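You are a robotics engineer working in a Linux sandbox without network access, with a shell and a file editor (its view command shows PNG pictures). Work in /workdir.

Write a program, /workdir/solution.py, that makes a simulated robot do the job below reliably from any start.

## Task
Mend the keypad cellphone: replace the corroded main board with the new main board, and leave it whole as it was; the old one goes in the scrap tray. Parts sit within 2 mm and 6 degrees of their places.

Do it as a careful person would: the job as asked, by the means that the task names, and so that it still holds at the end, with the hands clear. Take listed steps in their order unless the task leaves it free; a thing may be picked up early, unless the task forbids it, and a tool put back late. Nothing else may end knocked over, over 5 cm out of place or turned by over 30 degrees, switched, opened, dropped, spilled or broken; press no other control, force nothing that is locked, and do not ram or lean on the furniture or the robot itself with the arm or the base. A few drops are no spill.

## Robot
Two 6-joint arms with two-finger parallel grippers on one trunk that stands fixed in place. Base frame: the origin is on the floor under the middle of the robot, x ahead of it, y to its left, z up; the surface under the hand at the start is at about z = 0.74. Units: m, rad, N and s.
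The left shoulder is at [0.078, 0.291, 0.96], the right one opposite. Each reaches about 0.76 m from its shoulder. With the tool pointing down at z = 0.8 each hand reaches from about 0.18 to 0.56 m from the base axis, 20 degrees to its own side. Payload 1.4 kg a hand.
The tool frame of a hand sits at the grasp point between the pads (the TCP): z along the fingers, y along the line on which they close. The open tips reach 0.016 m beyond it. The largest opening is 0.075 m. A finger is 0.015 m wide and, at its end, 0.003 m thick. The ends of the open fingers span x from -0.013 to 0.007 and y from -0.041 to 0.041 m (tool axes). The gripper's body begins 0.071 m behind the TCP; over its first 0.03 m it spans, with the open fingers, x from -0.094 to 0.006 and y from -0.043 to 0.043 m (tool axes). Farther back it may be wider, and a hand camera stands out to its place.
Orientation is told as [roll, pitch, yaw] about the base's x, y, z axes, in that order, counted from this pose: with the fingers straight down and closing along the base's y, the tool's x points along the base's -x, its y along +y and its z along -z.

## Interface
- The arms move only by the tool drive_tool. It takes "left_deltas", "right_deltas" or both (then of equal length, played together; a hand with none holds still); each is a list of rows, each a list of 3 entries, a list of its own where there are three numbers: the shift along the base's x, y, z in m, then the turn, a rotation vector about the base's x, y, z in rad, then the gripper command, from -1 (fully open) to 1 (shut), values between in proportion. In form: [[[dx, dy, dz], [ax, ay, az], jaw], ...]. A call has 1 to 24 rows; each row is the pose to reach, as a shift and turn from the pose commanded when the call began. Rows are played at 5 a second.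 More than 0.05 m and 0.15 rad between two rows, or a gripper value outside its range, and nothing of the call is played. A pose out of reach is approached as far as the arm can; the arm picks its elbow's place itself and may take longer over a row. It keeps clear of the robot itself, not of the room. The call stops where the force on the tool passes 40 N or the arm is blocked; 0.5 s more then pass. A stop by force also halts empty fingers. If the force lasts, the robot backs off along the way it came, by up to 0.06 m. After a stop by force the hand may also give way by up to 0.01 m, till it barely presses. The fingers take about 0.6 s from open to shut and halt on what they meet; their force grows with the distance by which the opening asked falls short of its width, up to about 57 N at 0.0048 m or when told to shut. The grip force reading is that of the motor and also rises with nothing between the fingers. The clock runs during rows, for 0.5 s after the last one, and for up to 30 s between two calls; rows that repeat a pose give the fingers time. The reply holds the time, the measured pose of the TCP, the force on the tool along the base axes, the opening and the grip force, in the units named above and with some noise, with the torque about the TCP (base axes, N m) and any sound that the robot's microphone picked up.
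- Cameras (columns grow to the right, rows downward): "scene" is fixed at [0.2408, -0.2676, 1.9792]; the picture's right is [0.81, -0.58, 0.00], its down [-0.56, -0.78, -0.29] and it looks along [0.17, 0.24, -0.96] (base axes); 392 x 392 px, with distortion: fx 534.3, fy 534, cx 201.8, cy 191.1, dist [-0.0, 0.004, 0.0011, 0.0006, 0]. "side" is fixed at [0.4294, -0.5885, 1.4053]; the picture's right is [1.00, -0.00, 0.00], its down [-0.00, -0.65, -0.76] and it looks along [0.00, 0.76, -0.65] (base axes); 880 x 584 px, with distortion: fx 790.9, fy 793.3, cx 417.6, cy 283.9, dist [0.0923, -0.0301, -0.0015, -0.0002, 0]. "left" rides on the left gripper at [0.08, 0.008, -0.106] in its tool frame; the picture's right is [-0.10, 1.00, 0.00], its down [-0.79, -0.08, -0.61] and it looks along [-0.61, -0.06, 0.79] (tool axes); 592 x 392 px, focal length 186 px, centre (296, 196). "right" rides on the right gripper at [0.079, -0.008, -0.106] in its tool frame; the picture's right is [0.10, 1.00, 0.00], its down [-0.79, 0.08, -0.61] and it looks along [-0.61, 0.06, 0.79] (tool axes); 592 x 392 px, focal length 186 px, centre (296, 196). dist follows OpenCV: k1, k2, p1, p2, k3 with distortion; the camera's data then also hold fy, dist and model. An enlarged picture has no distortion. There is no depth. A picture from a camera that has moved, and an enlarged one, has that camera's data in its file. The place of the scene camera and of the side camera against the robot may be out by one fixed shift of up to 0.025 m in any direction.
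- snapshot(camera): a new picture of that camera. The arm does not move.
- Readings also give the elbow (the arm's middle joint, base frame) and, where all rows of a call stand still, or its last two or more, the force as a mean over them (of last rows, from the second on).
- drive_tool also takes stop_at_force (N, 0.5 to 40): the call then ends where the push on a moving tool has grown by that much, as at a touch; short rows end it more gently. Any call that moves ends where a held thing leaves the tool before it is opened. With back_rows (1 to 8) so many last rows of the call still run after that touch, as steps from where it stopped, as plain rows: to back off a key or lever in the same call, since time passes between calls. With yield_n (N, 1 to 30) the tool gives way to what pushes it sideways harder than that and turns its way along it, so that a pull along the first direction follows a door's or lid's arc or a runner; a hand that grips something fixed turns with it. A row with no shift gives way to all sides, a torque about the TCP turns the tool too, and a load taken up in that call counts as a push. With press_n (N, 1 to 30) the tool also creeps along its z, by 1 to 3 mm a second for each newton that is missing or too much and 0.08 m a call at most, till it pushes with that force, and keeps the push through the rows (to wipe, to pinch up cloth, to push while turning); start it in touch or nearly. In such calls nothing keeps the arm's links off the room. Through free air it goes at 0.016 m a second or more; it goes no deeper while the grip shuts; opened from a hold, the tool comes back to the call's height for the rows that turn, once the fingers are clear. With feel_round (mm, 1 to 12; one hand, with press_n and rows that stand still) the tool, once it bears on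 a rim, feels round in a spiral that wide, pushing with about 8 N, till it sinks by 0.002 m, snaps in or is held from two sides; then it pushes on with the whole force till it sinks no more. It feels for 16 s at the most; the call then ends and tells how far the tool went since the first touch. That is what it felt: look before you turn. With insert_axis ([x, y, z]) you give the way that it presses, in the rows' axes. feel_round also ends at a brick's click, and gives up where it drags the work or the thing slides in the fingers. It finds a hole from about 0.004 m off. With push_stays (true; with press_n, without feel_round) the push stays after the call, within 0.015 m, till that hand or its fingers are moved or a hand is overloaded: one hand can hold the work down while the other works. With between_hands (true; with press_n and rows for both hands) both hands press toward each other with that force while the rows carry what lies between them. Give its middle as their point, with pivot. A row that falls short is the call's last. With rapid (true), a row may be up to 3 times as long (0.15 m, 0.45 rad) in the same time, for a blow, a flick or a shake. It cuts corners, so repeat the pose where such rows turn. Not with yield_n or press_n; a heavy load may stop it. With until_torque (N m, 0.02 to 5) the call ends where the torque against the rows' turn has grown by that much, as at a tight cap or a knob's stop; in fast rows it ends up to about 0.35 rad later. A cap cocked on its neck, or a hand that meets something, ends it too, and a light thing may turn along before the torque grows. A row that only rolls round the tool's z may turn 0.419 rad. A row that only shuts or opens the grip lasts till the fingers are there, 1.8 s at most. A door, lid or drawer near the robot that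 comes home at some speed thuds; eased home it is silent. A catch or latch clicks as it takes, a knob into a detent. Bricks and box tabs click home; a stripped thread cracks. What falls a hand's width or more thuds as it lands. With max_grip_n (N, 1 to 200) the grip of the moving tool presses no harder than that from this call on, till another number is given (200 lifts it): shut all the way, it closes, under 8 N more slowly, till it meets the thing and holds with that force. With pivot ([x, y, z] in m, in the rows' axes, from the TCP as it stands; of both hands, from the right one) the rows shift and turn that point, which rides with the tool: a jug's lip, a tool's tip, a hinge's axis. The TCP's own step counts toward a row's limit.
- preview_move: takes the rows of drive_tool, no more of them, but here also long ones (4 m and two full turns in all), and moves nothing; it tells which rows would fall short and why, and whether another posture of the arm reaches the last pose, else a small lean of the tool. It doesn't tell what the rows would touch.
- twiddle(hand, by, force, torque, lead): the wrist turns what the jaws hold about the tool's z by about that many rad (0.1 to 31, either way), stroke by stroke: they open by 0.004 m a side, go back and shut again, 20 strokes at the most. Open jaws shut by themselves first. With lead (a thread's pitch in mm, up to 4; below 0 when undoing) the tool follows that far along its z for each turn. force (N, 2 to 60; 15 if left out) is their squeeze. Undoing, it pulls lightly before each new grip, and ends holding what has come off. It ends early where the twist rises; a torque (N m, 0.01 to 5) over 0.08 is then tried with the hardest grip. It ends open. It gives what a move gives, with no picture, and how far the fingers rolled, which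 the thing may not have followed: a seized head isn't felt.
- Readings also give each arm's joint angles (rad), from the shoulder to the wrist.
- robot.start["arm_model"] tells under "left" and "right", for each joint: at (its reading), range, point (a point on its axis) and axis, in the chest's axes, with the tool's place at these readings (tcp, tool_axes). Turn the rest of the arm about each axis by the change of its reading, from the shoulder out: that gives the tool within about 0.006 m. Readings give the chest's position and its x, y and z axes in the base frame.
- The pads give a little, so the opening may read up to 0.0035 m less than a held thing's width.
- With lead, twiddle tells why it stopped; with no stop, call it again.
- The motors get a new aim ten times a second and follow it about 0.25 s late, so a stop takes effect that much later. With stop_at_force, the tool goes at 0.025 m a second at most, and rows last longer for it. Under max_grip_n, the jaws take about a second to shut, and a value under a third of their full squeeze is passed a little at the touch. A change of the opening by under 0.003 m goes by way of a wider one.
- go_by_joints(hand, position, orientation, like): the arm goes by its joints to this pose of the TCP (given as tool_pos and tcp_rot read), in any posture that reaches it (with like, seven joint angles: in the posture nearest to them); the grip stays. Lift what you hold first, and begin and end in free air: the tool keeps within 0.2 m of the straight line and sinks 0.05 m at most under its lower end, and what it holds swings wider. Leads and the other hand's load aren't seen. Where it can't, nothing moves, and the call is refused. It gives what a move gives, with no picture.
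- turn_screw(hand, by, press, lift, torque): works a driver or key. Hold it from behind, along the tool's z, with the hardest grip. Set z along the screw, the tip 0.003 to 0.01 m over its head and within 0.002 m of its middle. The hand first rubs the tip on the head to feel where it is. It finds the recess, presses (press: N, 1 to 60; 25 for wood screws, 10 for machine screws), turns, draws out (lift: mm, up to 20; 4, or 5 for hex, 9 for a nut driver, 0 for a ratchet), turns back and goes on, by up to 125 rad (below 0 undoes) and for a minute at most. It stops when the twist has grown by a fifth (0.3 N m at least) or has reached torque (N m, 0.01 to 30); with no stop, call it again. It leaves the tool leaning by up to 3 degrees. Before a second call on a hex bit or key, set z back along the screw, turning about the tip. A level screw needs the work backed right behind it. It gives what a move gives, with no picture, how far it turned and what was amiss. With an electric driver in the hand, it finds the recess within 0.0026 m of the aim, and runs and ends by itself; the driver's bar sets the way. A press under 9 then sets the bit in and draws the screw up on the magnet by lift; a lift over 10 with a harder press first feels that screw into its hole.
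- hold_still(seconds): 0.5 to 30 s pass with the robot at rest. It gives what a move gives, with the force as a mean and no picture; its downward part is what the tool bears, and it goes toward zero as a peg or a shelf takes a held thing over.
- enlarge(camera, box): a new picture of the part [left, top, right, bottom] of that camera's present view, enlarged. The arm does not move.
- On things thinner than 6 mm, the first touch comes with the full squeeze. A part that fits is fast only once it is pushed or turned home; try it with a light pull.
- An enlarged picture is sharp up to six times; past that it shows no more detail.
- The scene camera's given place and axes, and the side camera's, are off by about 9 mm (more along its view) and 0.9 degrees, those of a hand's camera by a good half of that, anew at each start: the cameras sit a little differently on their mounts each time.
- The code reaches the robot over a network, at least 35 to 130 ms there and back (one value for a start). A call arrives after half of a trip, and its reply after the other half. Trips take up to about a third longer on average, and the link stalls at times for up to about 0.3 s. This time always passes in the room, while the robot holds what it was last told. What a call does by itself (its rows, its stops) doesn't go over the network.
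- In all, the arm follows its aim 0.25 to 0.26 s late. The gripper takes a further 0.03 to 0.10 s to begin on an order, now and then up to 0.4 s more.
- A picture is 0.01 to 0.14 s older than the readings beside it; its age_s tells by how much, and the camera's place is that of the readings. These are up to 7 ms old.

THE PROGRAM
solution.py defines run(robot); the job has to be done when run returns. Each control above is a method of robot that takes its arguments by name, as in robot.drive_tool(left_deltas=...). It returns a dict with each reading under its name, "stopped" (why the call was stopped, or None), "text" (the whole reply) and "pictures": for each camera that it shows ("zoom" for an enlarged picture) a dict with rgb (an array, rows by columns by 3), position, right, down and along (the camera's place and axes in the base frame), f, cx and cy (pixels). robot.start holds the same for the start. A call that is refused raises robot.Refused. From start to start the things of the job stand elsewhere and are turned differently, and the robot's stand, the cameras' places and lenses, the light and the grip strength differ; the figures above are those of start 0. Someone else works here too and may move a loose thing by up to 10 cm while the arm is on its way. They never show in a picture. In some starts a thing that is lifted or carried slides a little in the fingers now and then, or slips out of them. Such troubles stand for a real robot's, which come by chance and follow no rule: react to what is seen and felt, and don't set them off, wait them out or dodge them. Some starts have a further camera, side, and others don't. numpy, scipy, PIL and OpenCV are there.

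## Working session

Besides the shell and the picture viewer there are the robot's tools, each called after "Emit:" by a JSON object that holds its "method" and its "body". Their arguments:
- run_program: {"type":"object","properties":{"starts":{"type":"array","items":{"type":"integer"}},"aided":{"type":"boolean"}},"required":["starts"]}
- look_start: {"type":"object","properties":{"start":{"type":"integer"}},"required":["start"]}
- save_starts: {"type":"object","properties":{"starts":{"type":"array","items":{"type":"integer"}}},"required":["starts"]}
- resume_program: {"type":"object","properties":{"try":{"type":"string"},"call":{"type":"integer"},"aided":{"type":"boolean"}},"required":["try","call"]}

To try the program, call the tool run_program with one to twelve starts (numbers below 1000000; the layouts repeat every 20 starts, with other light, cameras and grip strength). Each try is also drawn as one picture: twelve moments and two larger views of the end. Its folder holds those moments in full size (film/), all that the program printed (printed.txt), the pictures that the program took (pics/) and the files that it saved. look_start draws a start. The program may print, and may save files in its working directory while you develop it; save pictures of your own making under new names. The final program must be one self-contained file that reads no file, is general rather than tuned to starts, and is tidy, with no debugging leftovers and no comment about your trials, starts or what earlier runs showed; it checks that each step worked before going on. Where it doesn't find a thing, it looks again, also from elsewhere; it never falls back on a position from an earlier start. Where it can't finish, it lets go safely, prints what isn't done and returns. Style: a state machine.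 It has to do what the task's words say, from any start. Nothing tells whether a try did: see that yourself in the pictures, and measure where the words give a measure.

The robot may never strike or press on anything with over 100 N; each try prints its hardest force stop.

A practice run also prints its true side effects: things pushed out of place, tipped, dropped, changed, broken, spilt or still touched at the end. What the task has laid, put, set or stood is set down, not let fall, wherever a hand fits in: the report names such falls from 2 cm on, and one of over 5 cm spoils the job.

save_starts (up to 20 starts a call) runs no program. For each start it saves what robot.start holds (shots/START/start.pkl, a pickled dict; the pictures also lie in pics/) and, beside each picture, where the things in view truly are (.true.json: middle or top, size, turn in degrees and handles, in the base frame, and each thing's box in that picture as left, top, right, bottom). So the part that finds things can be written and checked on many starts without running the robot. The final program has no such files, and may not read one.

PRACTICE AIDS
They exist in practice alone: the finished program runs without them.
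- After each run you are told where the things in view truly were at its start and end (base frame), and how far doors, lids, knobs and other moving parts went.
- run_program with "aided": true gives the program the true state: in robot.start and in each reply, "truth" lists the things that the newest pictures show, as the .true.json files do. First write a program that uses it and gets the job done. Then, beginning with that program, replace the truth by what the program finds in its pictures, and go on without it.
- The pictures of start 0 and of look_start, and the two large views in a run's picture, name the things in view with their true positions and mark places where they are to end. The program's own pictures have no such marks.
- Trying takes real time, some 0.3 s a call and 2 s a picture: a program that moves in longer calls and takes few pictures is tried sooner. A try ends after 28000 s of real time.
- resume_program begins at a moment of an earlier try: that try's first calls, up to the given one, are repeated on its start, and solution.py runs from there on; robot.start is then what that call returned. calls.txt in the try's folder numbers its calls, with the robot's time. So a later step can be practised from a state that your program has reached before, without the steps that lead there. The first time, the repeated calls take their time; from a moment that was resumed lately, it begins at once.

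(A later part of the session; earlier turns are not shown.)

Emit:
{"method": "run_program", "body": {"starts": [0,4,11,2]}}

```text
start 0: the program ran to its end; ended at 513 s after 398 calls; force stops 0; side effects: none; picture: runs/017_start0/film.png
truly, at the start (base frame, m): new main board middle [0.528, -0.015, 0.76], turned -45.0 degrees; front shell middle [0.432, 0.08, 0.771], turned -45.0 degrees; orange back cover middle [0.432, 0.08, 0.78], turned -45.0 degrees; scrap top [0.571, -0.101, 0.752], turned 133.0 degrees; phone holder middle [0.432, 0.08, 0.758], turned -45.0 degrees; repair board middle [0.418, 0.066, 0.748], turned -45.0 degrees; scrap tray middle [0.571, -0.101, 0.76], turned 133.0 degrees; repair leaflet middle [0.599, 0.252, 0.873], turned -45.0 degrees
truly, at the end (base frame, m): new main board middle [0.431, 0.081, 0.776], turned -45.0 degrees; keypad phone battery middle [0.378, 0.119, 0.76], turned -51.0 degrees; loudspeaker middle [0.411, 0.161, 0.764], turned -111.0 degrees; front shell middle [0.431, 0.081, 0.771], turned -45.0 degrees; inner frame middle [0.396, 0.134, 0.759], turned -51.0 degrees; orange back cover middle [0.304, 0.218, 0.756], turned -45.0 degrees; corroded main board middle [0.57, -0.104, 0.756], turned -47.0 degrees; scrap top [0.57, -0.101, 0.752], turned 133.0 degrees; phone holder middle [0.431, 0.081, 0.758], turned -45.0 degrees; repair leaflet middle [0.599, 0.252, 0.873], turned -45.0 degrees; repair board middle [0.418, 0.066, 0.748], turned -45.0 degrees; scrap tray middle [0.57, -0.101, 0.76], turned 133.0 degrees
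approach: the corroded main board isn't found
approach: the corroded main board isn't found
approach: the corroded main board isn't found
approach: the corroded main board isn't found
approach: the corroded main board isn't found
approach: the corroded main board isn't found
approach: the corroded main board isn't found
fit: the new main board slipped out of the fingers
carry: the inner frame slipped out of the fingers
Not done: inner frame not in place, back cover not in place

start 4: the program ran to its end; ended at 430 s after 320 calls; force stops 0; side effects: none; picture: runs/017_start4/film.png
truly, at the start (base frame, m): new main board middle [0.457, 0.055, 0.76], turned -45.0 degrees; front shell middle [0.361, 0.151, 0.771], turned -45.0 degrees; orange back cover middle [0.361, 0.151, 0.78], turned -45.0 degrees; scrap top [0.542, -0.03, 0.752], turned -45.0 degrees; phone holder middle [0.361, 0.151, 0.758], turned -45.0 degrees; repair board middle [0.347, 0.136, 0.748], turned -45.0 degrees; repair leaflet middle [0.539, 0.314, 0.873], turned -48.0 degrees; scrap tray middle [0.542, -0.03, 0.76], turned -45.0 degrees
truly, at the end (base frame, m): new main board middle [0.457, 0.055, 0.76], turned -45.0 degrees; keypad phone battery middle [0.269, 0.213, 0.762], turned -45.0 degrees; loudspeaker middle [0.317, 0.261, 0.762], turned -45.0 degrees; front shell middle [0.361, 0.151, 0.771], turned -45.0 degrees; inner frame middle [0.285, 0.23, 0.76], turned -45.0 degrees; orange back cover middle [0.232, 0.288, 0.756], turned -45.0 degrees; corroded main board middle [0.547, -0.032, 0.756], turned -45.0 degrees; scrap top [0.542, -0.03, 0.752], turned -45.0 degrees; phone holder middle [0.361, 0.151, 0.758], turned -45.0 degrees; repair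 board middle [0.347, 0.136, 0.748], turned -45.0 degrees; repair leaflet middle [0.539, 0.314, 0.873], turned -48.0 degrees; scrap tray middle [0.542, -0.03, 0.76], turned -45.0 degrees
approach: the corroded main board isn't found
approach: the corroded main board isn't found
approach: the corroded main board isn't found
approach: the corroded main board isn't found
approach: the corroded main board isn't found
approach: the corroded main board isn't found
approach: the corroded main board isn't found
approach: the corroded main board isn't found
approach: the corroded main board isn't found
Not done: corroded main board not in place, new main board not in place, inner frame not in place, back cover not in place

start 11: the program ran to its end; ended at 296 s after 215 calls; force stops 0; side effects: none; picture: runs/017_start11/film.png
truly, at the start (base frame, m): new main board middle [0.563, 0.091, 0.76], turned -45.0 degrees; front shell middle [0.467, 0.186, 0.771], turned -45.0 degrees; orange back cover middle [0.467, 0.186, 0.78], turned -45.0 degrees; scrap top [0.637, 0.028, 0.752], turned -53.0 degrees; phone holder middle [0.467, 0.186, 0.758], turned -45.0 degrees; repair board middle [0.453, 0.172, 0.748], turned -45.0 degrees; repair leaflet middle [0.628, 0.364, 0.873], turned -48.0 degrees; scrap tray middle [0.637, 0.028, 0.76], turned -53.0 degrees
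truly, at the end (base frame, m): new main board middle [0.563, 0.091, 0.76], turned -45.0 degrees; keypad phone battery middle [0.377, 0.248, 0.762], turned -45.0 degrees; loudspeaker middle [0.424, 0.296, 0.762], turned -45.0 degrees; front shell middle [0.467, 0.186, 0.771], turned -45.0 degrees; inner frame middle [0.393, 0.264, 0.76], turned -45.0 degrees; orange back cover middle [0.338, 0.327, 0.756], turned -45.0 degrees; corroded main board middle [0.468, 0.186, 0.776], turned -45.0 degrees; scrap top [0.637, 0.028, 0.752], turned -53.0 degrees; phone holder middle [0.467, 0.186, 0.758], turned -45.0 degrees; repair board middle [0.453, 0.172, 0.748], turned -45.0 degrees; repair leaflet middle [0.628, 0.364, 0.873], turned -48.0 degrees
reach: the corroded main board is lost from sight
reach: the corroded main board is lost from sight
reach: the corroded main board is lost from sight
reach: the corroded main board is lost from sight
reach: the corroded main board is lost from sight
reach: the corroded main board is lost from sight
reach: the corroded main board is lost from sight
reach: the corroded main board is lost from sight
reach: the corroded main board is lost from sight
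Not done: corroded main board not in place, new main board not in place, inner frame not in place, back cover not in place

start 2: the program ran to its end; ended at 217 s after 111 calls; force stops 0; side effects: none; picture: runs/017_start2/film.png
truly, at the start (base frame, m): new main board middle [0.598, 0.055, 0.76], turned -45.0 degrees; front shell middle [0.503, 0.151, 0.771], turned -45.0 degrees; orange back cover middle [0.503, 0.151, 0.78], turned -45.0 degrees; scrap top [0.683, -0.029, 0.752], turned -45.0 degrees; phone holder middle [0.503, 0.151, 0.758], turned -45.0 degrees; repair board middle [0.489, 0.137, 0.748], turned -45.0 degrees; repair leaflet middle [0.674, 0.319, 0.873], turned -48.0 degrees
truly, at the end (base frame, m): new main board middle [0.598, 0.055, 0.76], turned -45.0 degrees; keypad phone battery middle [0.41, 0.211, 0.762], turned -45.0 degrees; loudspeaker middle [0.458, 0.26, 0.762], turned -45.0 degrees; front shell middle [0.503, 0.151, 0.771], turned -45.0 degrees; inner frame middle [0.426, 0.228, 0.76], turned -45.0 degrees; orange back cover middle [0.372, 0.29, 0.756], turned -45.0 degrees; corroded main board middle [0.503, 0.151, 0.776], turned -45.0 degrees; scrap top [0.683, -0.029, 0.752], turned -45.0 degrees; phone holder middle [0.503, 0.151, 0.758], turned -45.0 degrees; repair board middle [0.489, 0.137, 0.748], turned -45.0 degrees; repair leaflet middle [0.674, 0.319, 0.873], turned -48.0 degrees
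reach: the corroded main board is lost from sight
approach: no hand reaches the corroded main board
approach: no hand reaches the corroded main board
approach: no hand reaches the corroded main board
approach: no hand reaches the corroded main board
approach: no hand reaches the corroded main board
approach: no hand reaches the corroded main board
approach: no hand reaches the corroded main board
approach: no hand reaches the corroded main board
Not done: corroded main board not in place, new main board not in place, inner frame not in place, back cover not in place
```

```bash
cd /workdir; ls; ls dev; wc -l dev/p*.py
```

```text
dev
pics
runs
shots
solution.py
start0
a1.py
a2.py
a3.py
a4.py
a5.py
a6.py
a7.py
build.sh
dbg.py
e1.py
e10.py
e11.py
e2.py
e3.py
e4.py
e5.py
e6.py
e7.py
e8.py
e9.py
geo.py
kin.py
lg.sh
lib0.py
mk.sh
mont.py
opt.py
p1_base.py
p2a_model.py
p2b_parts.py
p3_vision.py
p4_arm.py
p4_old.py
p5_task.py
rp.py
sm.py
t1.py
t2.py
t3.py
t4.py
t5.py
vt.py
   76 dev/p1_base.py
   75 dev/p2a_model.py
   95 dev/p2b_parts.py
  247 dev/p3_vision.py
  240 dev/p4_arm.py
  202 dev/p4_old.py
  475 dev/p5_task.py
 1410 total
```

```bash
cd /workdir/dev; cat p1_base.py p2a_model.py p2b_parts.py
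```

```text
"""Replace the corroded main board of a keypad phone.

All lengths are in mm and all poses are 4 x 4 matrices. A part's own frame has x across the phone, y toward
its camera end and z up from the part's underside. Parts are located by fitting edge models to pictures of the
hand cameras, and the hands are steered by what those cameras see.
"""
from collections import namedtuple

import cv2
import numpy as np
from scipy.spatial.transform import Rotation

X, Y, Z = np.eye(3)
DOWN = np.diag([-1.0, 1.0, -1.0, 1.0])
TABLE_HEIGHT = 745.0
SAFE_HEIGHT = 58.0
CAMERA_BODY = np.array([80.0, 0.0, -106.0])


# ---------------------------------------------------------------- poses

def shift(x=0.0, y=0.0, z=0.0):
    pose = np.eye(4)
    pose[:3, 3] = x, y, z
    return pose


def spin(vector):
    pose = np.eye(4)
    pose[:3, :3] = cv2.Rodrigues(np.asarray(vector, float))[0]
    return pose


def turn(axis, degrees):
    return spin(axis * np.radians(degrees))


def inv(pose):
    out = np.eye(4)
    out[:3, :3] = pose[:3, :3].T
    out[:3, 3] = -pose[:3, :3].T @ pose[:3, 3]
    return out


def moved(pose, points):
    return np.asarray(points, float) @ pose[:3, :3].T + pose[:3, 3]


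def rotvec(pose):
    return Rotation.from_matrix(pose[:3, :3]).as_rotvec()


def twist(pose):
    """The pose as a shift in mm and a rotation vector in degrees."""
    return np.r_[pose[:3, 3], np.degrees(rotvec(pose))]


def untwist(six):
    return shift(*six[:3]) @ spin(np.radians(six[3:]))


def heading(pose):
    return np.degrees(np.arctan2(pose[1, 0], pose[0, 0]))


def tilt(pose):
    return np.degrees(np.arccos(np.clip(pose[2, 2], -1, 1)))


def levelled(pose):
    return shift(*pose[:3, 3]) @ turn(Z, heading(pose))


def norm(vector):
    return float(np.linalg.norm(vector))


# ---------------------------------------------------------------- edge models

LIGHT = np.array([1, 1, 1]) / 3
DARK = -LIGHT
ORANGE = np.array([0.7, 0, -0.7])
BLUE = -ORANGE
GREEN = np.array([-0.3, 1.3, -0.7])
RED = np.array([0.6, -1.25, 0.65])


def rectangle(width, length, x=0.0, y=0.0, corner=0.0):
    """Counter-clockwise outline, with rounded corners if asked."""
    points = []
    for quarter, (sx, sy) in enumerate([(1, 1), (-1, 1), (-1, -1), (1, -1)]):
        for angle in np.radians(90 * quarter + np.linspace(0, 90, 4 if corner else 1)):
            points.append([x + sx * (width / 2 - corner) + corner * np.cos(angle),
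                           y + sy * (length / 2 - corner) + corner * np.sin(angle)])
    return np.array(points)


def oval(width, length, x=0.0, y=0.0, sides=12):
    angles = np.linspace(0, 2 * np.pi, sides, endpoint=False)
    return np.c_[x + width / 2 * np.cos(angles), y + length / 2 * np.sin(angles)]


class Model:
    """Points on the visible edges of a thing, and boxes that hide what lies behind them.

    Each point has its edge's direction, the direction out of the face, and the colour by which the face
    stands out from its surroundings.
    """
    PRINT, TOP, FOOT = 0, 1, -1

    def __init__(self, name, size, step):
        self.name, self.size, self.step = name, np.array(size, float), step
        self.rows, self.boxes = np.zeros((0, 14)), []

    points = property(lambda self: self.rows[:, 0:3])
    tangents = property(lambda self: self.rows[:, 3:6])
    outward = property(lambda self: self.rows[:, 6:9])
    colours = property(lambda self: self.rows[:, 9:12])
    kinds = property(lambda self: self.rows[:, 12])
    bevels = property(lambda self: self.rows[:, 13])

    def corners(self, pose, margin=0.0):
        half = self.size[:2] / 2 + margin
        return moved(pose, [[*half * (x, y), z] for x in (1, -1) for y in (1, -1) for z in (0, self.size[2])])

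    def edge(self, a, b, out, colour, kind=PRINT, bevel=0.0, step=None):
        a, b = np.array(a, float), np.array(b, float)
        count = max(1, round(norm(b - a) / (step or self.step)))
        points = a + np.outer((np.arange(count) + 0.5) / count, b - a) - bevel * (out + kind * Z)
        rest = np.tile(np.r_[(b - a) / norm(b - a), out, colour, kind, bevel], (count, 1))
        self.rows = np.vstack([self.rows, np.c_[points, rest]])

    def path(self, corners, z, colour, kind=PRINT, bevel=0.0, step=None):
        """Level edges through the corners, with the face on their left."""
        corners = np.c_[corners, np.full(len(corners), z)]
        for a, b in zip(corners, corners[1:]):
            self.edge(a, b, np.cross(b - a, Z) / norm(b - a), colour, kind, bevel, step)

    def patch(self, outline, z, colour, kind=PRINT, bevel=0.0, step=None):
        self.path(np.vstack([outline, outline[:1]]), z, colour, kind, bevel, step)

    def hide(self, outline, low, high):
        self.boxes.append((np.r_[outline.min(axis=0), low], np.r_[outline.max(axis=0), high]))

    def solid(self, outline, low, high, colour, bevel=0.0, foot=None):
        """An upright prism: its top rim shows where the wall is turned away, its foot where the wall is seen."""
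        self.patch(outline, high, colour, self.TOP, bevel)
        if foot is not None:
            self.patch(outline, low, foot, self.FOOT, bevel)
        self.hide(outline, low, high)


def bench_model(P):
    """The holder with the front shell in it, the rests beside it and the board that they stand on."""
    model = Model("phone holder", (100, 170, 24), 4.0)
    model.solid(rectangle(P['hw'], P['hl'], corner=P['hc']), 0, P['hz'], DARK, P['hb'], DARK)
    for end in (1, -1):
        x, y, y0, y1, x0 = P['bx'], P['by'], P['by0'], P['by1'], P['bx0']
        rim = [[-x0, y0], [-x0, y1], [x0, y1], [x0, y0], [x, y0], [x, y], [-x, y], [-x, y0]]
        model.patch(end * np.array(rim), P['bz'], LIGHT, step=3)
        model.hide(rectangle(2 * x, y - y1, y=end * (y + y1) / 2), 0, P['bz'])
        for x, w in ((P['rx'], P['rw']), (P['rx2'], P['rw2'])):
            model.solid(rectangle(w, P['rl'], x, end * P['ry']), 0, 8, DARK, 0.0, DARK)
    model.hide(rectangle(54, 126), 0, 24)
    model.path(np.array([[P['mx'], -100], [P['mx'], P['my1']], [-P['mx'], P['my1']], [-P['mx'], -100]]), 0, ORANGE, step=12)
    return model


def cover_model(P):
    model = Model("back cover", (54, 126, 15), 3.0)
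    model.solid(rectangle(P['cw'], P['cl'], corner=P['cc']), 0, 15, ORANGE, P['cb'], ORANGE)
    for groove in range(9):
        y = P['gy'] - P['gp'] * groove
        model.path(np.array([[17, y + P['gw']], [-17, y + P['gw']]]), 15, -ORANGE, step=8)
        model.path(np.array([[-17, y - P['gw']], [17, y - P['gw']]]), 15, -ORANGE, step=8)
    model.patch(rectangle(P['sw'], P['sl'], y=P['sy']), 15, -ORANGE, step=2)
    return model


def frame_model(P):
    """The inner frame with the battery and the loudspeaker in their bays."""
    model = Model("inner frame", (47, 119, 11), 3.0)
    model.solid(rectangle(P['fw'], P['fl']), 0, P['fz'], LIGHT, 0.3)
    for side in (1, -1):
        model.hide(rectangle(9.5, 24, side * 18.75, 18), 0, 8.7)
    for x, y in PINS:
        model.patch(oval(P['fh'], P['fh'], x * P['px'] / 17.5, P['py'] if x else P['py0'], 8), P['fz'], DARK)
    model.solid(rectangle(P['aw'], P['al'], y=P['ay'], corner=1.5), 2, P['az'], LIGHT, 0.5)
    model.patch(rectangle(P['lw'], P['ll'], y=P['ly']), P['az'], DARK, step=2)
    model.patch(rectangle(P['lw'], P['ml'], y=P['my']), P['az'], RED, step=2)
    model.solid(rectangle(P['kw'], P['kl'], y=P['ky'], corner=2), 2, P['kz'], DARK, 0.5)
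    model.patch(oval(P['ow'], P['ol'], y=P['ky'], sides=20), P['kz'], LIGHT)
    return model


def board_model(P, name, colour, can, clean):
    model = Model(name, (45, 117, 8), 3.0)
    model.solid(rectangle(P['dw'], P['dl']), 0, P['dz'], colour, 0.1, colour)
    for x, y in PINS:
        model.patch(oval(P['dh'], P['dh'], x * P['px'] / 17.5, P['py'] if x else P['py0'], 8), P['dz'], -colour)
    if clean:
        for side in (1, -1):
            model.patch(rectangle(P['pw'], P['pl'], side * P['ppx'], P['ppy']), P['dz'], LIGHT)
        model.patch(rectangle(P['iw'], P['il'], y=P['iy']), P['dz'], -colour)
    model.patch(rectangle(P['nw'], P['nl'], y=P['ny']), P['nz'], can, step=2)
    model.hide(rectangle(26, 20, y=18), 0, 8)
    return model


def tray_model(P):
    model = Model("scrap tray", (100, 165, 25), 4.0)
    model.patch(rectangle(P['tw'], P['tl'], corner=P['tc']), 25, RED, Model.TOP, 1.0)
    model.patch(rectangle(P['tw'], P['tl'], corner=P['tc']), 0, RED, Model.FOOT, 1.0)
    model.hide(rectangle(100, 165), 0, 4)
    for side in (1, -1):
        model.hide(rectangle(3, 165, x=side * 48.5), 0, 25)
        model.hide(rectangle(100, 3, y=side * 81), 0, 25)
    return model


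def finger_model(opening, P):
    """The outline of the fingertips as the hand's camera sees it, in the tool's frame."""
    model = Model("fingers", (20, 20, 20), 1.0)
    for side in (1, -1):
        def at(x, y, z):
            return x, side * (opening / 2 + y), z
        model.edge(at(4.7, 0, 16), at(P['Bx'], 0, P['Bz']), -side * Y, DARK)
        model.edge(at(P['Bx'], 0, P['Bz']), at(P['Fx'], 0, 1.6), -side * Y, DARK, step=1.5)
        model.edge(at(4.7, 0.3, P['Tz']), at(4.7, 2.4, P['Tz']), Z, DARK, step=0.3)
        model.edge(at(5, P['Cy'], 15), at(5.3, P['Dy'], -10), side * Y, DARK, step=1.5)
        model.edge(at(5.3, P['D2'], -14), at(5.3, P['Ey'], -30), side * Y, DARK, step=1.5)
    return model


PINS = np.array([[17.5, 53.0], [-17.5, 53.0], [0.0, -55.0]])
PAR = dict(hw=100.2, hl=170.4, hc=7.5, hz=8.6, hb=0.0, bx=31.6, by=73.8, by0=50.6, by1=64, bx0=27.9, bz=20.7, bb=0.0, rw=27, rl=7.5, rx=-110, rx2=135, rw2=27, mx=330, my0=-155, my1=115, ry=35,
           cw=54, cl=126, cc=6.7, cb=0.5, gy=-0.5, gp=5.5, gw=0.9, sw=18.2, sl=15.2, sy=30.1,
           fw=47, fl=119, fz=2.7, fh=5.1, px=17.5, py=53, py0=-55, aw=34, al=50, ay=-23.2, az=9.8, lw=31, ll=9.4, ly=-4.3, ml=4.7, my=-44.7,
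           kw=22.3, kl=16, ky=45, kz=10.6, ow=16.7, ol=12,
           dw=45, dl=117, dz=1.3, dh=5.1, pw=15.2, pl=21.7, ppx=8.9, ppy=-18.8, iw=18, il=9, iy=-40, nw=26.2, nl=20.2, ny=18, nz=8,
           tw=100, tl=165, tc=8,
           Bx=-4.7, Bz=14.9, Fx=-16, Tz=16, Cy=3.1, Dy=7.7, D2=9, Ey=15.8)
BENCH, COVER, FRAME, TRAY = bench_model(PAR), cover_model(PAR), frame_model(PAR), tray_model(PAR)
OLD = board_model(PAR, "corroded main board", GREEN, LIGHT, False)
NEW = board_model(PAR, "new main board", BLUE, LIGHT, True)
```

```bash
cd /workdir/dev; cat p3_vision.py
```

```text
# ---------------------------------------------------------------- vision

class Picture:
    """A white-balanced picture and its projection; points are given in the camera's frame."""

    def __init__(self, shot, gains=None):
        rgb = np.asarray(shot["rgb"], np.float32)
        self.gains = self.balance(rgb) if gains is None else gains
        self.rgb = rgb * self.gains
        self.height, self.width = rgb.shape[:2]
        self.f = float(shot["f"])
        self.centre = np.array([shot["cx"], shot["cy"]], float) - 0.5
        self.pose = shift(*np.asarray(shot["position"]) * 1000)
        axes = np.column_stack([shot["right"], shot["down"], shot["along"]])
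        self.pose[:3, :3] = Rotation.from_matrix(axes).as_matrix()

    @staticmethod
    def balance(rgb):
        pixels = rgb[::3, ::3].reshape(-1, 3)
        top = pixels.max(axis=1)
        grey = pixels[(top - pixels.min(axis=1) < 0.27 * top) & (top > 70) & (top < 250)]
        if len(grey) < 100:
            return np.ones(3, np.float32)
        return (1 / np.median(grey / grey.mean(axis=1, keepdims=True), axis=0)).astype(np.float32)

    def project(self, points):
        return self.centre + self.f * points[..., :2] / np.maximum(points[..., 2:], 1.0)

    def rays(self, pixels):
        flat = (np.asarray(pixels, float) - self.centre) / self.f
        return np.concatenate([flat, np.ones(flat.shape[:-1] + (1,))], axis=-1)

    def holds(self, pixels, margin=3):
        return np.all((pixels > margin) & (pixels < np.array([self.width, self.height]) - 1 - margin), axis=-1)

    def sample(self, pixels, image=None):
        grid = pixels.reshape(pixels.shape[0], -1, 2).astype(np.float32)
        image = self.rgb if image is None else image
        values = cv2.remap(image, grid, None, cv2.INTER_LINEAR, borderMode=cv2.BORDER_REPLICATE)
        return values.reshape(pixels.shape[:-1] + image.shape[2:])


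def behind(points, pose, boxes, margin):
    """Which points the boxes of a thing at this pose hide from the camera."""
    eye = inv(pose)[:3, 3]
    rays = moved(inv(pose), points) - eye
    rays[np.abs(rays) < 1e-9] = 1e-9
    hidden = np.zeros(len(points), bool)
    for low, high in boxes:
        pad = np.maximum(margin, (low - high) / 2 + 0.05)
        a, b = (low - pad - eye) / rays, (high + pad - eye) / rays
        enter, leave = np.minimum(a, b).max(axis=1), np.maximum(a, b).min(axis=1)
        hidden |= (enter < leave) & (enter > 0) & (enter < 1 - 2.0 / np.linalg.norm(rays, axis=1))
    return hidden


def within(points, hull):
    """Which points the camera sees inside the convex hull of other points."""
    flat = points[:, :2] / points[:, 2:]
    ring = cv2.convexHull((hull[:, :2] / hull[:, 2:]).astype(np.float32))[:, 0]
    sides = np.roll(ring, -1, axis=0) - ring
    offsets = flat[:, None] - ring
    cross = sides[:, 0] * offsets[..., 1] - sides[:, 1] * offsets[..., 0]
    return (cross >= 0).all(axis=1) | (cross <= 0).all(axis=1)


class Screen:
    """What stands in the camera's way: convex hulls, and other things as (pose, model)."""

    def __init__(self, hulls=(), things=()):
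        self.hulls, self.things = list(hulls), list(things)

    def hides(self, points):
        hidden = np.zeros(len(points), bool)
        for hull in self.hulls:
            hidden |= within(points, hull)
        for pose, model in self.things:
            hidden |= behind(points, pose, model.boxes, 1.0)
        return hidden


def outline_of(model, pose, screen):
    """Edge points that show at this pose: their numbers, places, tangents and normals across the line of sight."""
    rotation = pose[:3, :3].T
    points, tangents = moved(pose, model.points), model.tangents @ rotation
    across = np.cross(tangents, points)
    across /= np.linalg.norm(across, axis=1, keepdims=True) + 1e-9
    away = np.sum(model.outward @ rotation * points, axis=1) / np.linalg.norm(points, axis=1)
    side = model.outward + model.kinds[:, None] * Z
    across *= np.sign(np.sum(across * (side @ rotation), axis=1))[:, None]
    points = points + across * model.bevels[:, None]
    shown = (points[:, 2] > 25) & (model.kinds * away > -0.02)
    shown &= ~behind(points, pose, model.boxes, -0.5) & ~screen.hides(points)
    return np.flatnonzero(shown), points[shown], tangents[shown], across[shown]


def directions(picture, points, tangents, across):
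    """Pixels of edge points, with the edges' unit tangents and outward normals in the picture."""
    pixels = picture.project(points)
    along = picture.project(points + 0.1 * tangents) - pixels
    along /= np.linalg.norm(along, axis=1, keepdims=True) + 1e-9
    normal = along[:, ::-1] * [1, -1]
    normal *= np.sign(np.sum(normal * (picture.project(points + 0.1 * across) - pixels), axis=1))[:, None]
    return pixels, along, normal


def find_edges(picture, pixels, along, normal, colours, reach):
    """Offsets along the normals of the three strongest steps of the right colour (NaN where there is none)."""
    offsets = np.arange(-np.ceil(reach) - 3, np.ceil(reach) + 3.1, 0.5)
    grid = (pixels[:, None, None] + offsets[:, None, None] * normal[:, None, None]
            + np.arange(-2, 3)[:, None] * along[:, None, None])
    profile = picture.sample(grid).mean(axis=2)
    value = cv2.GaussianBlur(np.einsum("nkc,nc->nk", profile, colours), (7, 1), 1.2)
    step = value[:, :-4] - value[:, 4:]
    strength = step / (cv2.blur(profile.mean(axis=2), (9, 1))[:, 2:-2] + 25)
    peak = (step[:, 1:-1] > step[:, :-2]) & (step[:, 1:-1] >= step[:, 2:])
    strength = np.where(peak, strength[:, 1:-1], 0)
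    best = np.argsort(-strength, axis=1)[:, :3]
    row = np.arange(len(pixels))[:, None]
    before, at, after = step[row, best], step[row, best + 1], step[row, best + 2]
    found = offsets[best + 3] + 0.25 * (before - after) / np.minimum(before - 2 * at + after, -1e-6)
    strength = strength[row, best]
    return np.where((strength > 0.05) & (strength > 0.4 * strength[:, :1]), found, np.nan)


class Fit:
    """A thing's pose in the camera's frame, the share of its visible edges that agree, and their number."""

    def __init__(self, pose, support=0.0, count=0):
        self.pose, self.support, self.count = pose, support, count

    @property
    def merit(self):
        return self.support * self.count ** 0.5

    @property
    def good(self):
        return self.support > 0.6 and self.count > 45


def measure(pictures, model, pose, screen, reach):
    """Lines of sight to the edges found near the model, each looked for in the sharpest picture that holds it."""
    index, points, tangents, across = outline_of(model, pose, screen)
    normals, scale = np.full((len(index), 3, 3), np.nan), np.zeros(len(index))
    for picture in sorted(pictures, key=lambda p: -p.f):
        pixels, along, normal = directions(picture, points, tangents, across)
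        use = picture.holds(pixels, 5) & (scale == 0)
        if not use.any():
            continue
        scale[use] = picture.f / points[use, 2]
        pixels, along, normal = pixels[use], along[use], normal[use]
        offsets = find_edges(picture, pixels, along, normal, model.colours[index[use]],
                             max(1.5, reach * np.median(scale[use])))
        found = pixels[:, None] + offsets[..., None] * normal[:, None]
        planes = np.cross(picture.rays(found), picture.rays(found + along[:, None]))
        planes /= np.linalg.norm(planes, axis=2, keepdims=True)
        normals[use] = planes * np.sign(np.einsum("nkc,nc->nk", planes, across[use]))[..., None]
    seen = scale > 0
    return index[seen], normals[seen], 0.1 + 0.3 / scale[seen]


def misses(model, pose, index, normals):
    """For each edge point, the nearest of its lines of sight and the distance from it in mm."""
    gaps = np.einsum("nkc,nc->nk", normals, moved(pose, model.points[index])) + model.bevels[index, None]
    gaps = np.nan_to_num(gaps, nan=1e3)
    row, nearest = np.arange(len(index)), np.abs(gaps).argmin(axis=1)
    return np.nan_to_num(normals[row, nearest]), gaps[row, nearest]


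def refine(pictures, model, pose, screen, doubt, reaches=(3.0, 1.5, 0.8), prior=None):
    """Pull the model onto the edges, held toward the prior pose by its doubt (mm and degrees in its own axes)."""
    prior = pose if prior is None else prior
    stiffness = np.diag(1 / np.square(np.asarray(doubt, float)))
    for reach in reaches:
        index, normals, noise = measure(pictures, model, pose, screen, reach)
        if len(index) < 12:
            return Fit(pose)
        for width in np.geomspace(1.3 * reach, 0.4 * reach, 6):
            normal, gap = misses(model, pose, index, normals)
            weight = np.clip(1 - (gap / np.maximum(width, 2.5 * noise)) ** 2, 0, 1) ** 2 / (3 * noise) ** 2
            local = normal @ pose[:3, :3]
            slope = np.c_[local, np.radians(np.cross(model.points[index], local))]
            pull = slope.T @ (weight * gap) + stiffness @ twist(inv(prior) @ pose)
            pose = pose @ untwist(-np.linalg.solve(slope.T * weight @ slope + stiffness, pull))
    agree = np.abs(misses(model, pose, index, normals)[1]) < 1.5 * noise
    return Fit(pose, float(agree.mean()), int(agree.sum()))


def search(picture, model, pose, screen, radius, angle, keep=4, grain=1.5):
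    """Best places for the model among shifts and turns in its own plane, as (score, pose)."""
    level = np.median(model.points[:, 2])
    eye = inv(pose)[:3, 3]
    index = outline_of(model, pose, Screen())[0] if angle < 45 else np.flatnonzero(model.kinds >= 0)
    index = index[np.hypot(*model.points[index, :2].T) < norm(model.size)]
    index = index[::1 + len(index) // 260]
    if len(index) < 12 or eye[2] < model.size[2] + 3:
        return []
    span, pad = int(radius / grain), int(0.75 * norm(model.size) / grain)
    ticks = np.arange(-span - pad, span + pad + 1) * grain
    fine = np.repeat(ticks, 2) + np.tile([-0.25, 0.25], len(ticks)) * grain
    ground = moved(pose, np.dstack([*np.meshgrid(fine, fine), np.full((len(fine),) * 2, level)]))
    blur = max(0.3, 0.2 * grain * picture.f / norm(eye))
    plan = picture.sample(picture.project(ground), cv2.GaussianBlur(picture.rgb, (0, 0), blur))
    plan = cv2.GaussianBlur(cv2.resize(plan, (len(ticks),) * 2, interpolation=cv2.INTER_AREA), (0, 0), 0.7)
    ground = ground[::2, ::2].reshape(-1, 3)
    free = picture.holds(picture.project(ground)) & (ground[:, 2] > 25)
    free[free] = ~screen.hides(ground[free])
    free = free.reshape(plan.shape[:2]).astype(np.float32)
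    slopes = [slope / (plan.mean(axis=2, keepdims=True) + 25) for slope in np.gradient(plan, axis=(1, 0))]
    maps, scored = {}, []
    pitch = np.degrees(1.3 * grain / np.percentile(np.hypot(*model.points[index, :2].T), 80))
    for degrees in np.arange(-(angle // pitch), angle // pitch + 1) * pitch:
        points = moved(turn(Z, degrees), model.points[index])
        points = eye + (points - eye) * ((level - eye[2]) / (points[:, 2] - eye[2]))[:, None]
        cells = np.rint(points[:, :2] / grain).astype(int) + pad
        outward = moved(turn(Z, degrees), model.outward[index])
        sectors = np.rint(np.arctan2(outward[:, 1], outward[:, 0]) * 8 / np.pi).astype(int) % 16
        total, count = np.zeros((2, 2 * span + 1, 2 * span + 1), np.float32)
        for (x, y), sector, colour in zip(cells, sectors, model.colours[index]):
            if 0 <= x <= 2 * pad and 0 <= y <= 2 * pad:
                key = (sector, *colour)
                if key not in maps:
                    drop = -(slopes[0] * np.cos(sector * np.pi / 8) + slopes[1] * np.sin(sector * np.pi / 8))
                    maps[key] = np.clip(drop @ colour / 0.08, -0.3, 1).astype(np.float32) * free
                window = np.s_[y:y + 2 * span + 1, x:x + 2 * span + 1]
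                total += maps[key][window]
                count += free[window]
        score = total / (count + 0.25 * len(index))
        peaks = np.argwhere(score == cv2.dilate(score, np.ones((3, 3))))
        for y, x in peaks[np.argsort(-score[tuple(peaks.T)])[:keep]]:
            scored.append((float(score[y, x]), (np.array([x, y]) - span) * grain, degrees))
    best = []
    for score, offset, degrees in sorted(scored, key=lambda item: -item[0]):
        if all(norm(offset - other) > 2.5 * grain or abs(degrees - turned) > 3.5 * pitch for _, other, turned in best):
            best.append((score, offset, degrees))
        if len(best) == keep:
            break
    return [(score, pose @ shift(*offset) @ turn(Z, degrees)) for score, offset, degrees in best]


def locate(pictures, model, guesses, screen, doubt, radius, angle, grain=1.5, keep=4, likely=None):
    """Search round each guessed pose and refine the best places; the likely pose wins where they are no better."""
    found = [hit for guess in guesses for hit in search(pictures[0], model, guess, screen, radius, angle, keep, grain)]
    starts = [guesses[0] if likely is None else likely] + [hit[1] for hit in sorted(found, key=lambda h: -h[0])[:keep]]
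    fits = [refine(pictures, model, start, screen, doubt, (2 * grain, 1.5 * grain, 1.5, 0.8)) for start in starts]
    return max(fits, key=lambda fit: fit.merit + 0.3 * (fit is fits[0]))
```

```bash
cd /workdir/dev; cat p4_arm.py
```

```text
# ---------------------------------------------------------------- arms

class Trouble(Exception):
    """A step did not work."""


class Arm:
    """Kinematics of one arm in the base frame."""
    JOINTS = [0, 1, 3, 4, 5, 6]

    def __init__(self, start, side):
        model = start["arm_model"][side]
        chest = shift(*np.array(start["chest position"]) * 1000)
        chest[:3, :3] = np.array(start["chest axes"]).T
        self.rest = np.array(model["at"])[self.JOINTS]
        self.low, self.high = np.array(model["range"])[self.JOINTS].T
        self.points = moved(chest, np.array(model["point"])[self.JOINTS] * 1000)
        self.axes = np.array(model["axis"])[self.JOINTS] @ chest[:3, :3].T
        self.axes /= np.linalg.norm(self.axes, axis=1, keepdims=True)
        tool = shift(*np.array(model["tcp"]) * 1000)
        tool[:3, :3] = Rotation.from_matrix(np.array(model["tool_axes"]).T).as_matrix()
        self.tool = chest @ tool

    def forward(self, angles):
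        """The tool's pose and its Jacobian."""
        chain, points, axes = np.eye(4), [], []
        for point, axis, angle in zip(self.points, self.axes, angles - self.rest):
            points.append(moved(chain, point))
            axes.append(chain[:3, :3] @ axis)
            chain = chain @ shift(*point) @ spin(axis * angle) @ shift(*-point)
        pose = chain @ self.tool
        return pose, np.c_[np.cross(axes, pose[:3, 3] - np.array(points)), axes].T

    def room(self, pose):
        """How far in rad the joints stay from their ends and the elbow from straight; below 0 if out of reach."""
        angles, scale = self.rest.copy(), np.r_[1, 1, 1, 300, 300, 300]
        for _ in range(40):
            now, jacobian = self.forward(angles)
            error = gap(now, pose) * scale
            if norm(error) < 0.5:
                return float(min(*(angles - self.low), *(self.high - angles), (angles[2] - 0.4) / 3))
            jacobian = jacobian * scale[:, None]
            step = np.linalg.solve(jacobian.T @ jacobian + 100 * np.eye(6), jacobian.T @ error)
            angles = np.clip(angles + step / max(1, norm(step) / 0.4), self.low, self.high)
            angles[2] = max(angles[2], 0.3)
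        return -1.0


def gap(now, goal):
    """Shift and rotation vector (rad) from one pose to another, along the axes that both are given in."""
    return np.r_[goal[:3, 3] - now[:3, 3], rotvec(goal @ inv(now))]


class Camera:
    """A camera of the robot. Its eye is its pose in the bench frame, once that is known."""
    eye = None

    def __init__(self, robot, name):
        self.robot, self.name = robot, name
        self.wide = Picture(robot.start["pictures"][name])

    def fingers(self):
        return []

    def snapshot(self):
        return Picture(self.robot.snapshot(camera=self.name)["pictures"][self.name], self.wide.gains)

    def enlarge(self, pixels):
        """An enlarged picture that holds these pixels of the whole view."""
        size = np.array([self.wide.width, self.wide.height])
        pixels = np.clip(pixels, 0, size)
        half = size * np.clip(np.max(np.ptp(pixels, axis=0) / size), 1 / 6, 1) / 2
        middle = np.clip((pixels.min(axis=0) + pixels.max(axis=0)) / 2, half, size - half)
        box = [int(edge) for edge in np.r_[middle - half, middle + half]]
        return Picture(self.robot.enlarge(camera=self.name, box=box)["pictures"]["zoom"], self.wide.gains)

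    def close_up(self, points):
        """An enlarged picture that holds these points of the bench frame."""
        return self.enlarge(self.wide.project(moved(inv(self.eye), points)))


class Hand(Camera):
    """One hand with its camera. Poses are those of the tool in the bench frame, as corrected by the camera."""
    TIP = np.array([[4.7, 0, 16], [-4.7, 0, 14.9]])
    FINGER = np.array([[8, -1.5, 18], [8, 5, 18], [-7, -1.5, 17], [-18, -1.5, 2], [8, 10, -11], [-50, -1.5, -50],
                       [15, -1.5, -60], [15, 32, -60]])
    BODY = np.array([[x, y, z] for x in (10, -95) for y in (-75, 75) for z in (-58, -105)])

    def __init__(self, robot, name):
        super().__init__(robot, name)
        self.reply, self.arm = robot.start, Arm(robot.start, name)
        self.home = shift(270, 300 if name == "left" else -300, 990) @ DOWN
        self.mount = inv(self.reading()) @ self.wide.pose
        self.bench, self.offset, self.lean = np.eye(4), np.zeros(3), np.eye(4)
        self.lag, self.jaw, self.sounds = np.zeros(6), -1.0, ""
        self.calibrated = self.registered = self.parked = False

    def reading(self):
        pose = shift(*np.array(self.reply[self.name + "_tool_pos"]) * 1000)
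        pose[:3, :3] = Rotation.from_euler("xyz", self.reply[self.name + "_tcp_rot"]).as_matrix()
        return pose @ DOWN

    @property
    def opening(self):
        return self.reply[self.name + "_grip_width"] * 1000

    @property
    def pose(self):
        read = inv(self.bench) @ self.reading()
        pose = self.lean @ read
        pose[:3, 3] = read[:3, 3] + self.offset
        return pose

    @property
    def eye(self):
        return self.pose @ self.mount

    @property
    def tip_height(self):
        return moved(self.pose, self.TIP)[:, 2].min()

    def as_read(self, pose):
        """What the readings will say when the tool is at this pose."""
        read = inv(self.lean) @ pose
        read[:3, 3] = pose[:3, 3] - self.offset
        return self.bench @ read

    def correct(self, eye):
        """Take this as the camera's true pose."""
        pose, read = eye @ inv(self.mount), inv(self.bench) @ self.reading()
        self.offset = pose[:3, 3] - read[:3, 3]
        self.lean = spin(rotvec(pose @ inv(read)))

    def room(self, pose):
        return self.arm.room(self.as_read(pose))

    def play(self, changes, **options):
        """Play shifts and turns in base axes from the commanded pose; tells whether they ran to their end."""
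        before = self.reading()
        rows = [[(change[:3] / 1000).tolist(), change[3:].tolist(), self.jaw] for change in changes]
        self.reply = self.robot.drive_tool(**{self.name + "_deltas": rows}, **options)
        self.sounds += " ".join(line for line in self.reply["text"].splitlines() if line.startswith("heard"))
        self.lag = np.zeros(6) if self.reply["stopped"] else self.lag + changes[-1] - gap(before, self.reading())
        return not self.reply["stopped"]

    def drive(self, change, stride=25.0):
        """Move the commanded pose by a shift and turn in base axes."""
        count = max(1, norm(change[:3]) / stride, norm(change[3:]) / 0.1)
        calls = int(np.ceil(count / 24))
        count = int(np.ceil(count / calls))
        return all(self.play(np.outer(np.arange(1, count + 1) / (count * calls), change)) for _ in range(calls))

    def step(self, goal, gain=1.0, stride=25.0):
        self.parked = False
        return self.drive(gain * gap(self.reading(), self.as_read(goal)), stride)

    def near(self, goal, within):
        """Whether the tool is this near to a pose across the bench, in height and in degrees."""
        error = gap(self.pose, goal)
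        return bool(np.all(np.array([norm(error[:2]), abs(error[2]), np.degrees(norm(error[3:]))]) < within))

    def go(self, goal, within=(4, 3, 2), tries=5, stride=25.0):
        """The soft arm stops short, so what is left is commanded again until the tool is near enough."""
        for attempt in range(tries):
            if self.near(goal, within) or not self.step(goal, 0.75 if attempt else 1.0, stride):
                break
        return self.near(goal, within)

    def push(self, depth):
        """Move the commanded pose straight down; the soft arm then presses on what stops it."""
        return self.drive(np.r_[0, 0, -depth, 0, 0, 0], 3.0)

    def press(self, depth):
        """Push down by so much and take the push back."""
        way = np.linspace(0, depth, 9)[1:]
        return self.play(np.outer(np.r_[way, depth, depth, depth, way[-2::-2], 0], [0, 0, -1, 0, 0, 0]))

    def wiggle(self, radius):
        """Rub round in a widening spiral and come back to the middle."""
        angles = np.linspace(0, 5 * np.pi, 21)[1:]
        spiral = np.zeros((21, 6))
        spiral[:20, :2] = np.c_[np.cos(angles), np.sin(angles)] * np.linspace(radius / 2, radius, 20)[:, None]
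        return self.play(spiral)

    def touch_down(self, limit):
        """Sink until the hand no longer follows; tells whether it met something within the limit."""
        start = self.pose[2, 3]
        self.push(4)
        self.lag = np.zeros(6)
        while start - self.pose[2, 3] < limit:
            if not self.push(3) or self.lag[2] < -6.5:
                self.push(self.lag[2] / 2)
                return True
        return False

    def set_jaw(self, opening, **options):
        self.jaw = float(np.clip(1 - opening / 37.5, -1, 1))
        self.play(np.zeros((1, 6)), **options)

    def rise(self, height):
        """Go straight up until the fingertips are at least this high."""
        if self.tip_height < height - 4:
            self.go(shift(z=height - self.tip_height) @ self.pose, (8, 4, 4), 4, 12.0)

    def park(self):
        if not self.parked:
            self.rise(SAFE_HEIGHT)
            self.drive(gap(self.reading(), self.home))
            self.parked = True

    def fingers(self):
        """Convex hulls of the gripper in the camera's frame."""
        hulls = [(self.FINGER + [0, self.opening / 2, 0]) * [1, side, 1] for side in (1, -1)] + [self.BODY]
        return [moved(inv(self.mount), hull) for hull in hulls]

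    def calibrate(self):
        """Find where the camera really sits, from the open fingertips in its picture."""
        self.set_jaw(75)
        model, guess = finger_model(self.opening, PAR), inv(self.mount)
        tips = [[x, y, z] for x in (-20, 15) for y in (-58, 58) for z in (-20, 30)]
        fit = find_fingers(self.enlarge(self.wide.project(moved(guess, tips))), model, guess)
        if fit.support > 0.75 and fit.count > 70:
            self.mount, self.calibrated = inv(fit.pose), True
        return self.calibrated


def find_fingers(picture, model, guess):
    """Try the fingers' outline at all likely places of the camera and refine the best."""
    smooth = cv2.GaussianBlur(picture.rgb.mean(axis=2), (0, 0), 4)
    slopes = np.dstack(np.gradient(smooth, axis=(1, 0))) / (smooth[..., None] + 25)
    _, points, tangents, across = outline_of(model, guess, Screen())
    normal = directions(picture, points, tangents, across)[2]
    side, depth = np.arange(-14, 14.1, 1.0), np.arange(-27, 27.1, 3.0)
    shifts = np.stack(np.meshgrid(side, side, depth), axis=-1).reshape(-1, 3)
    match = np.sum(picture.sample(picture.project(points + shifts[:, None]), slopes) * normal, axis=2)
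    best = shifts[np.argsort(-np.clip(match, -0.01, 0.03).sum(axis=1))[:4]]
    fits = [refine([picture], model, shift(*offset) @ guess, Screen(), (9, 9, 9, 0.2, 0.2, 0.2), (2, 1, 0.6))
            for offset in best]
    return max(fits, key=lambda fit: fit.count)
```

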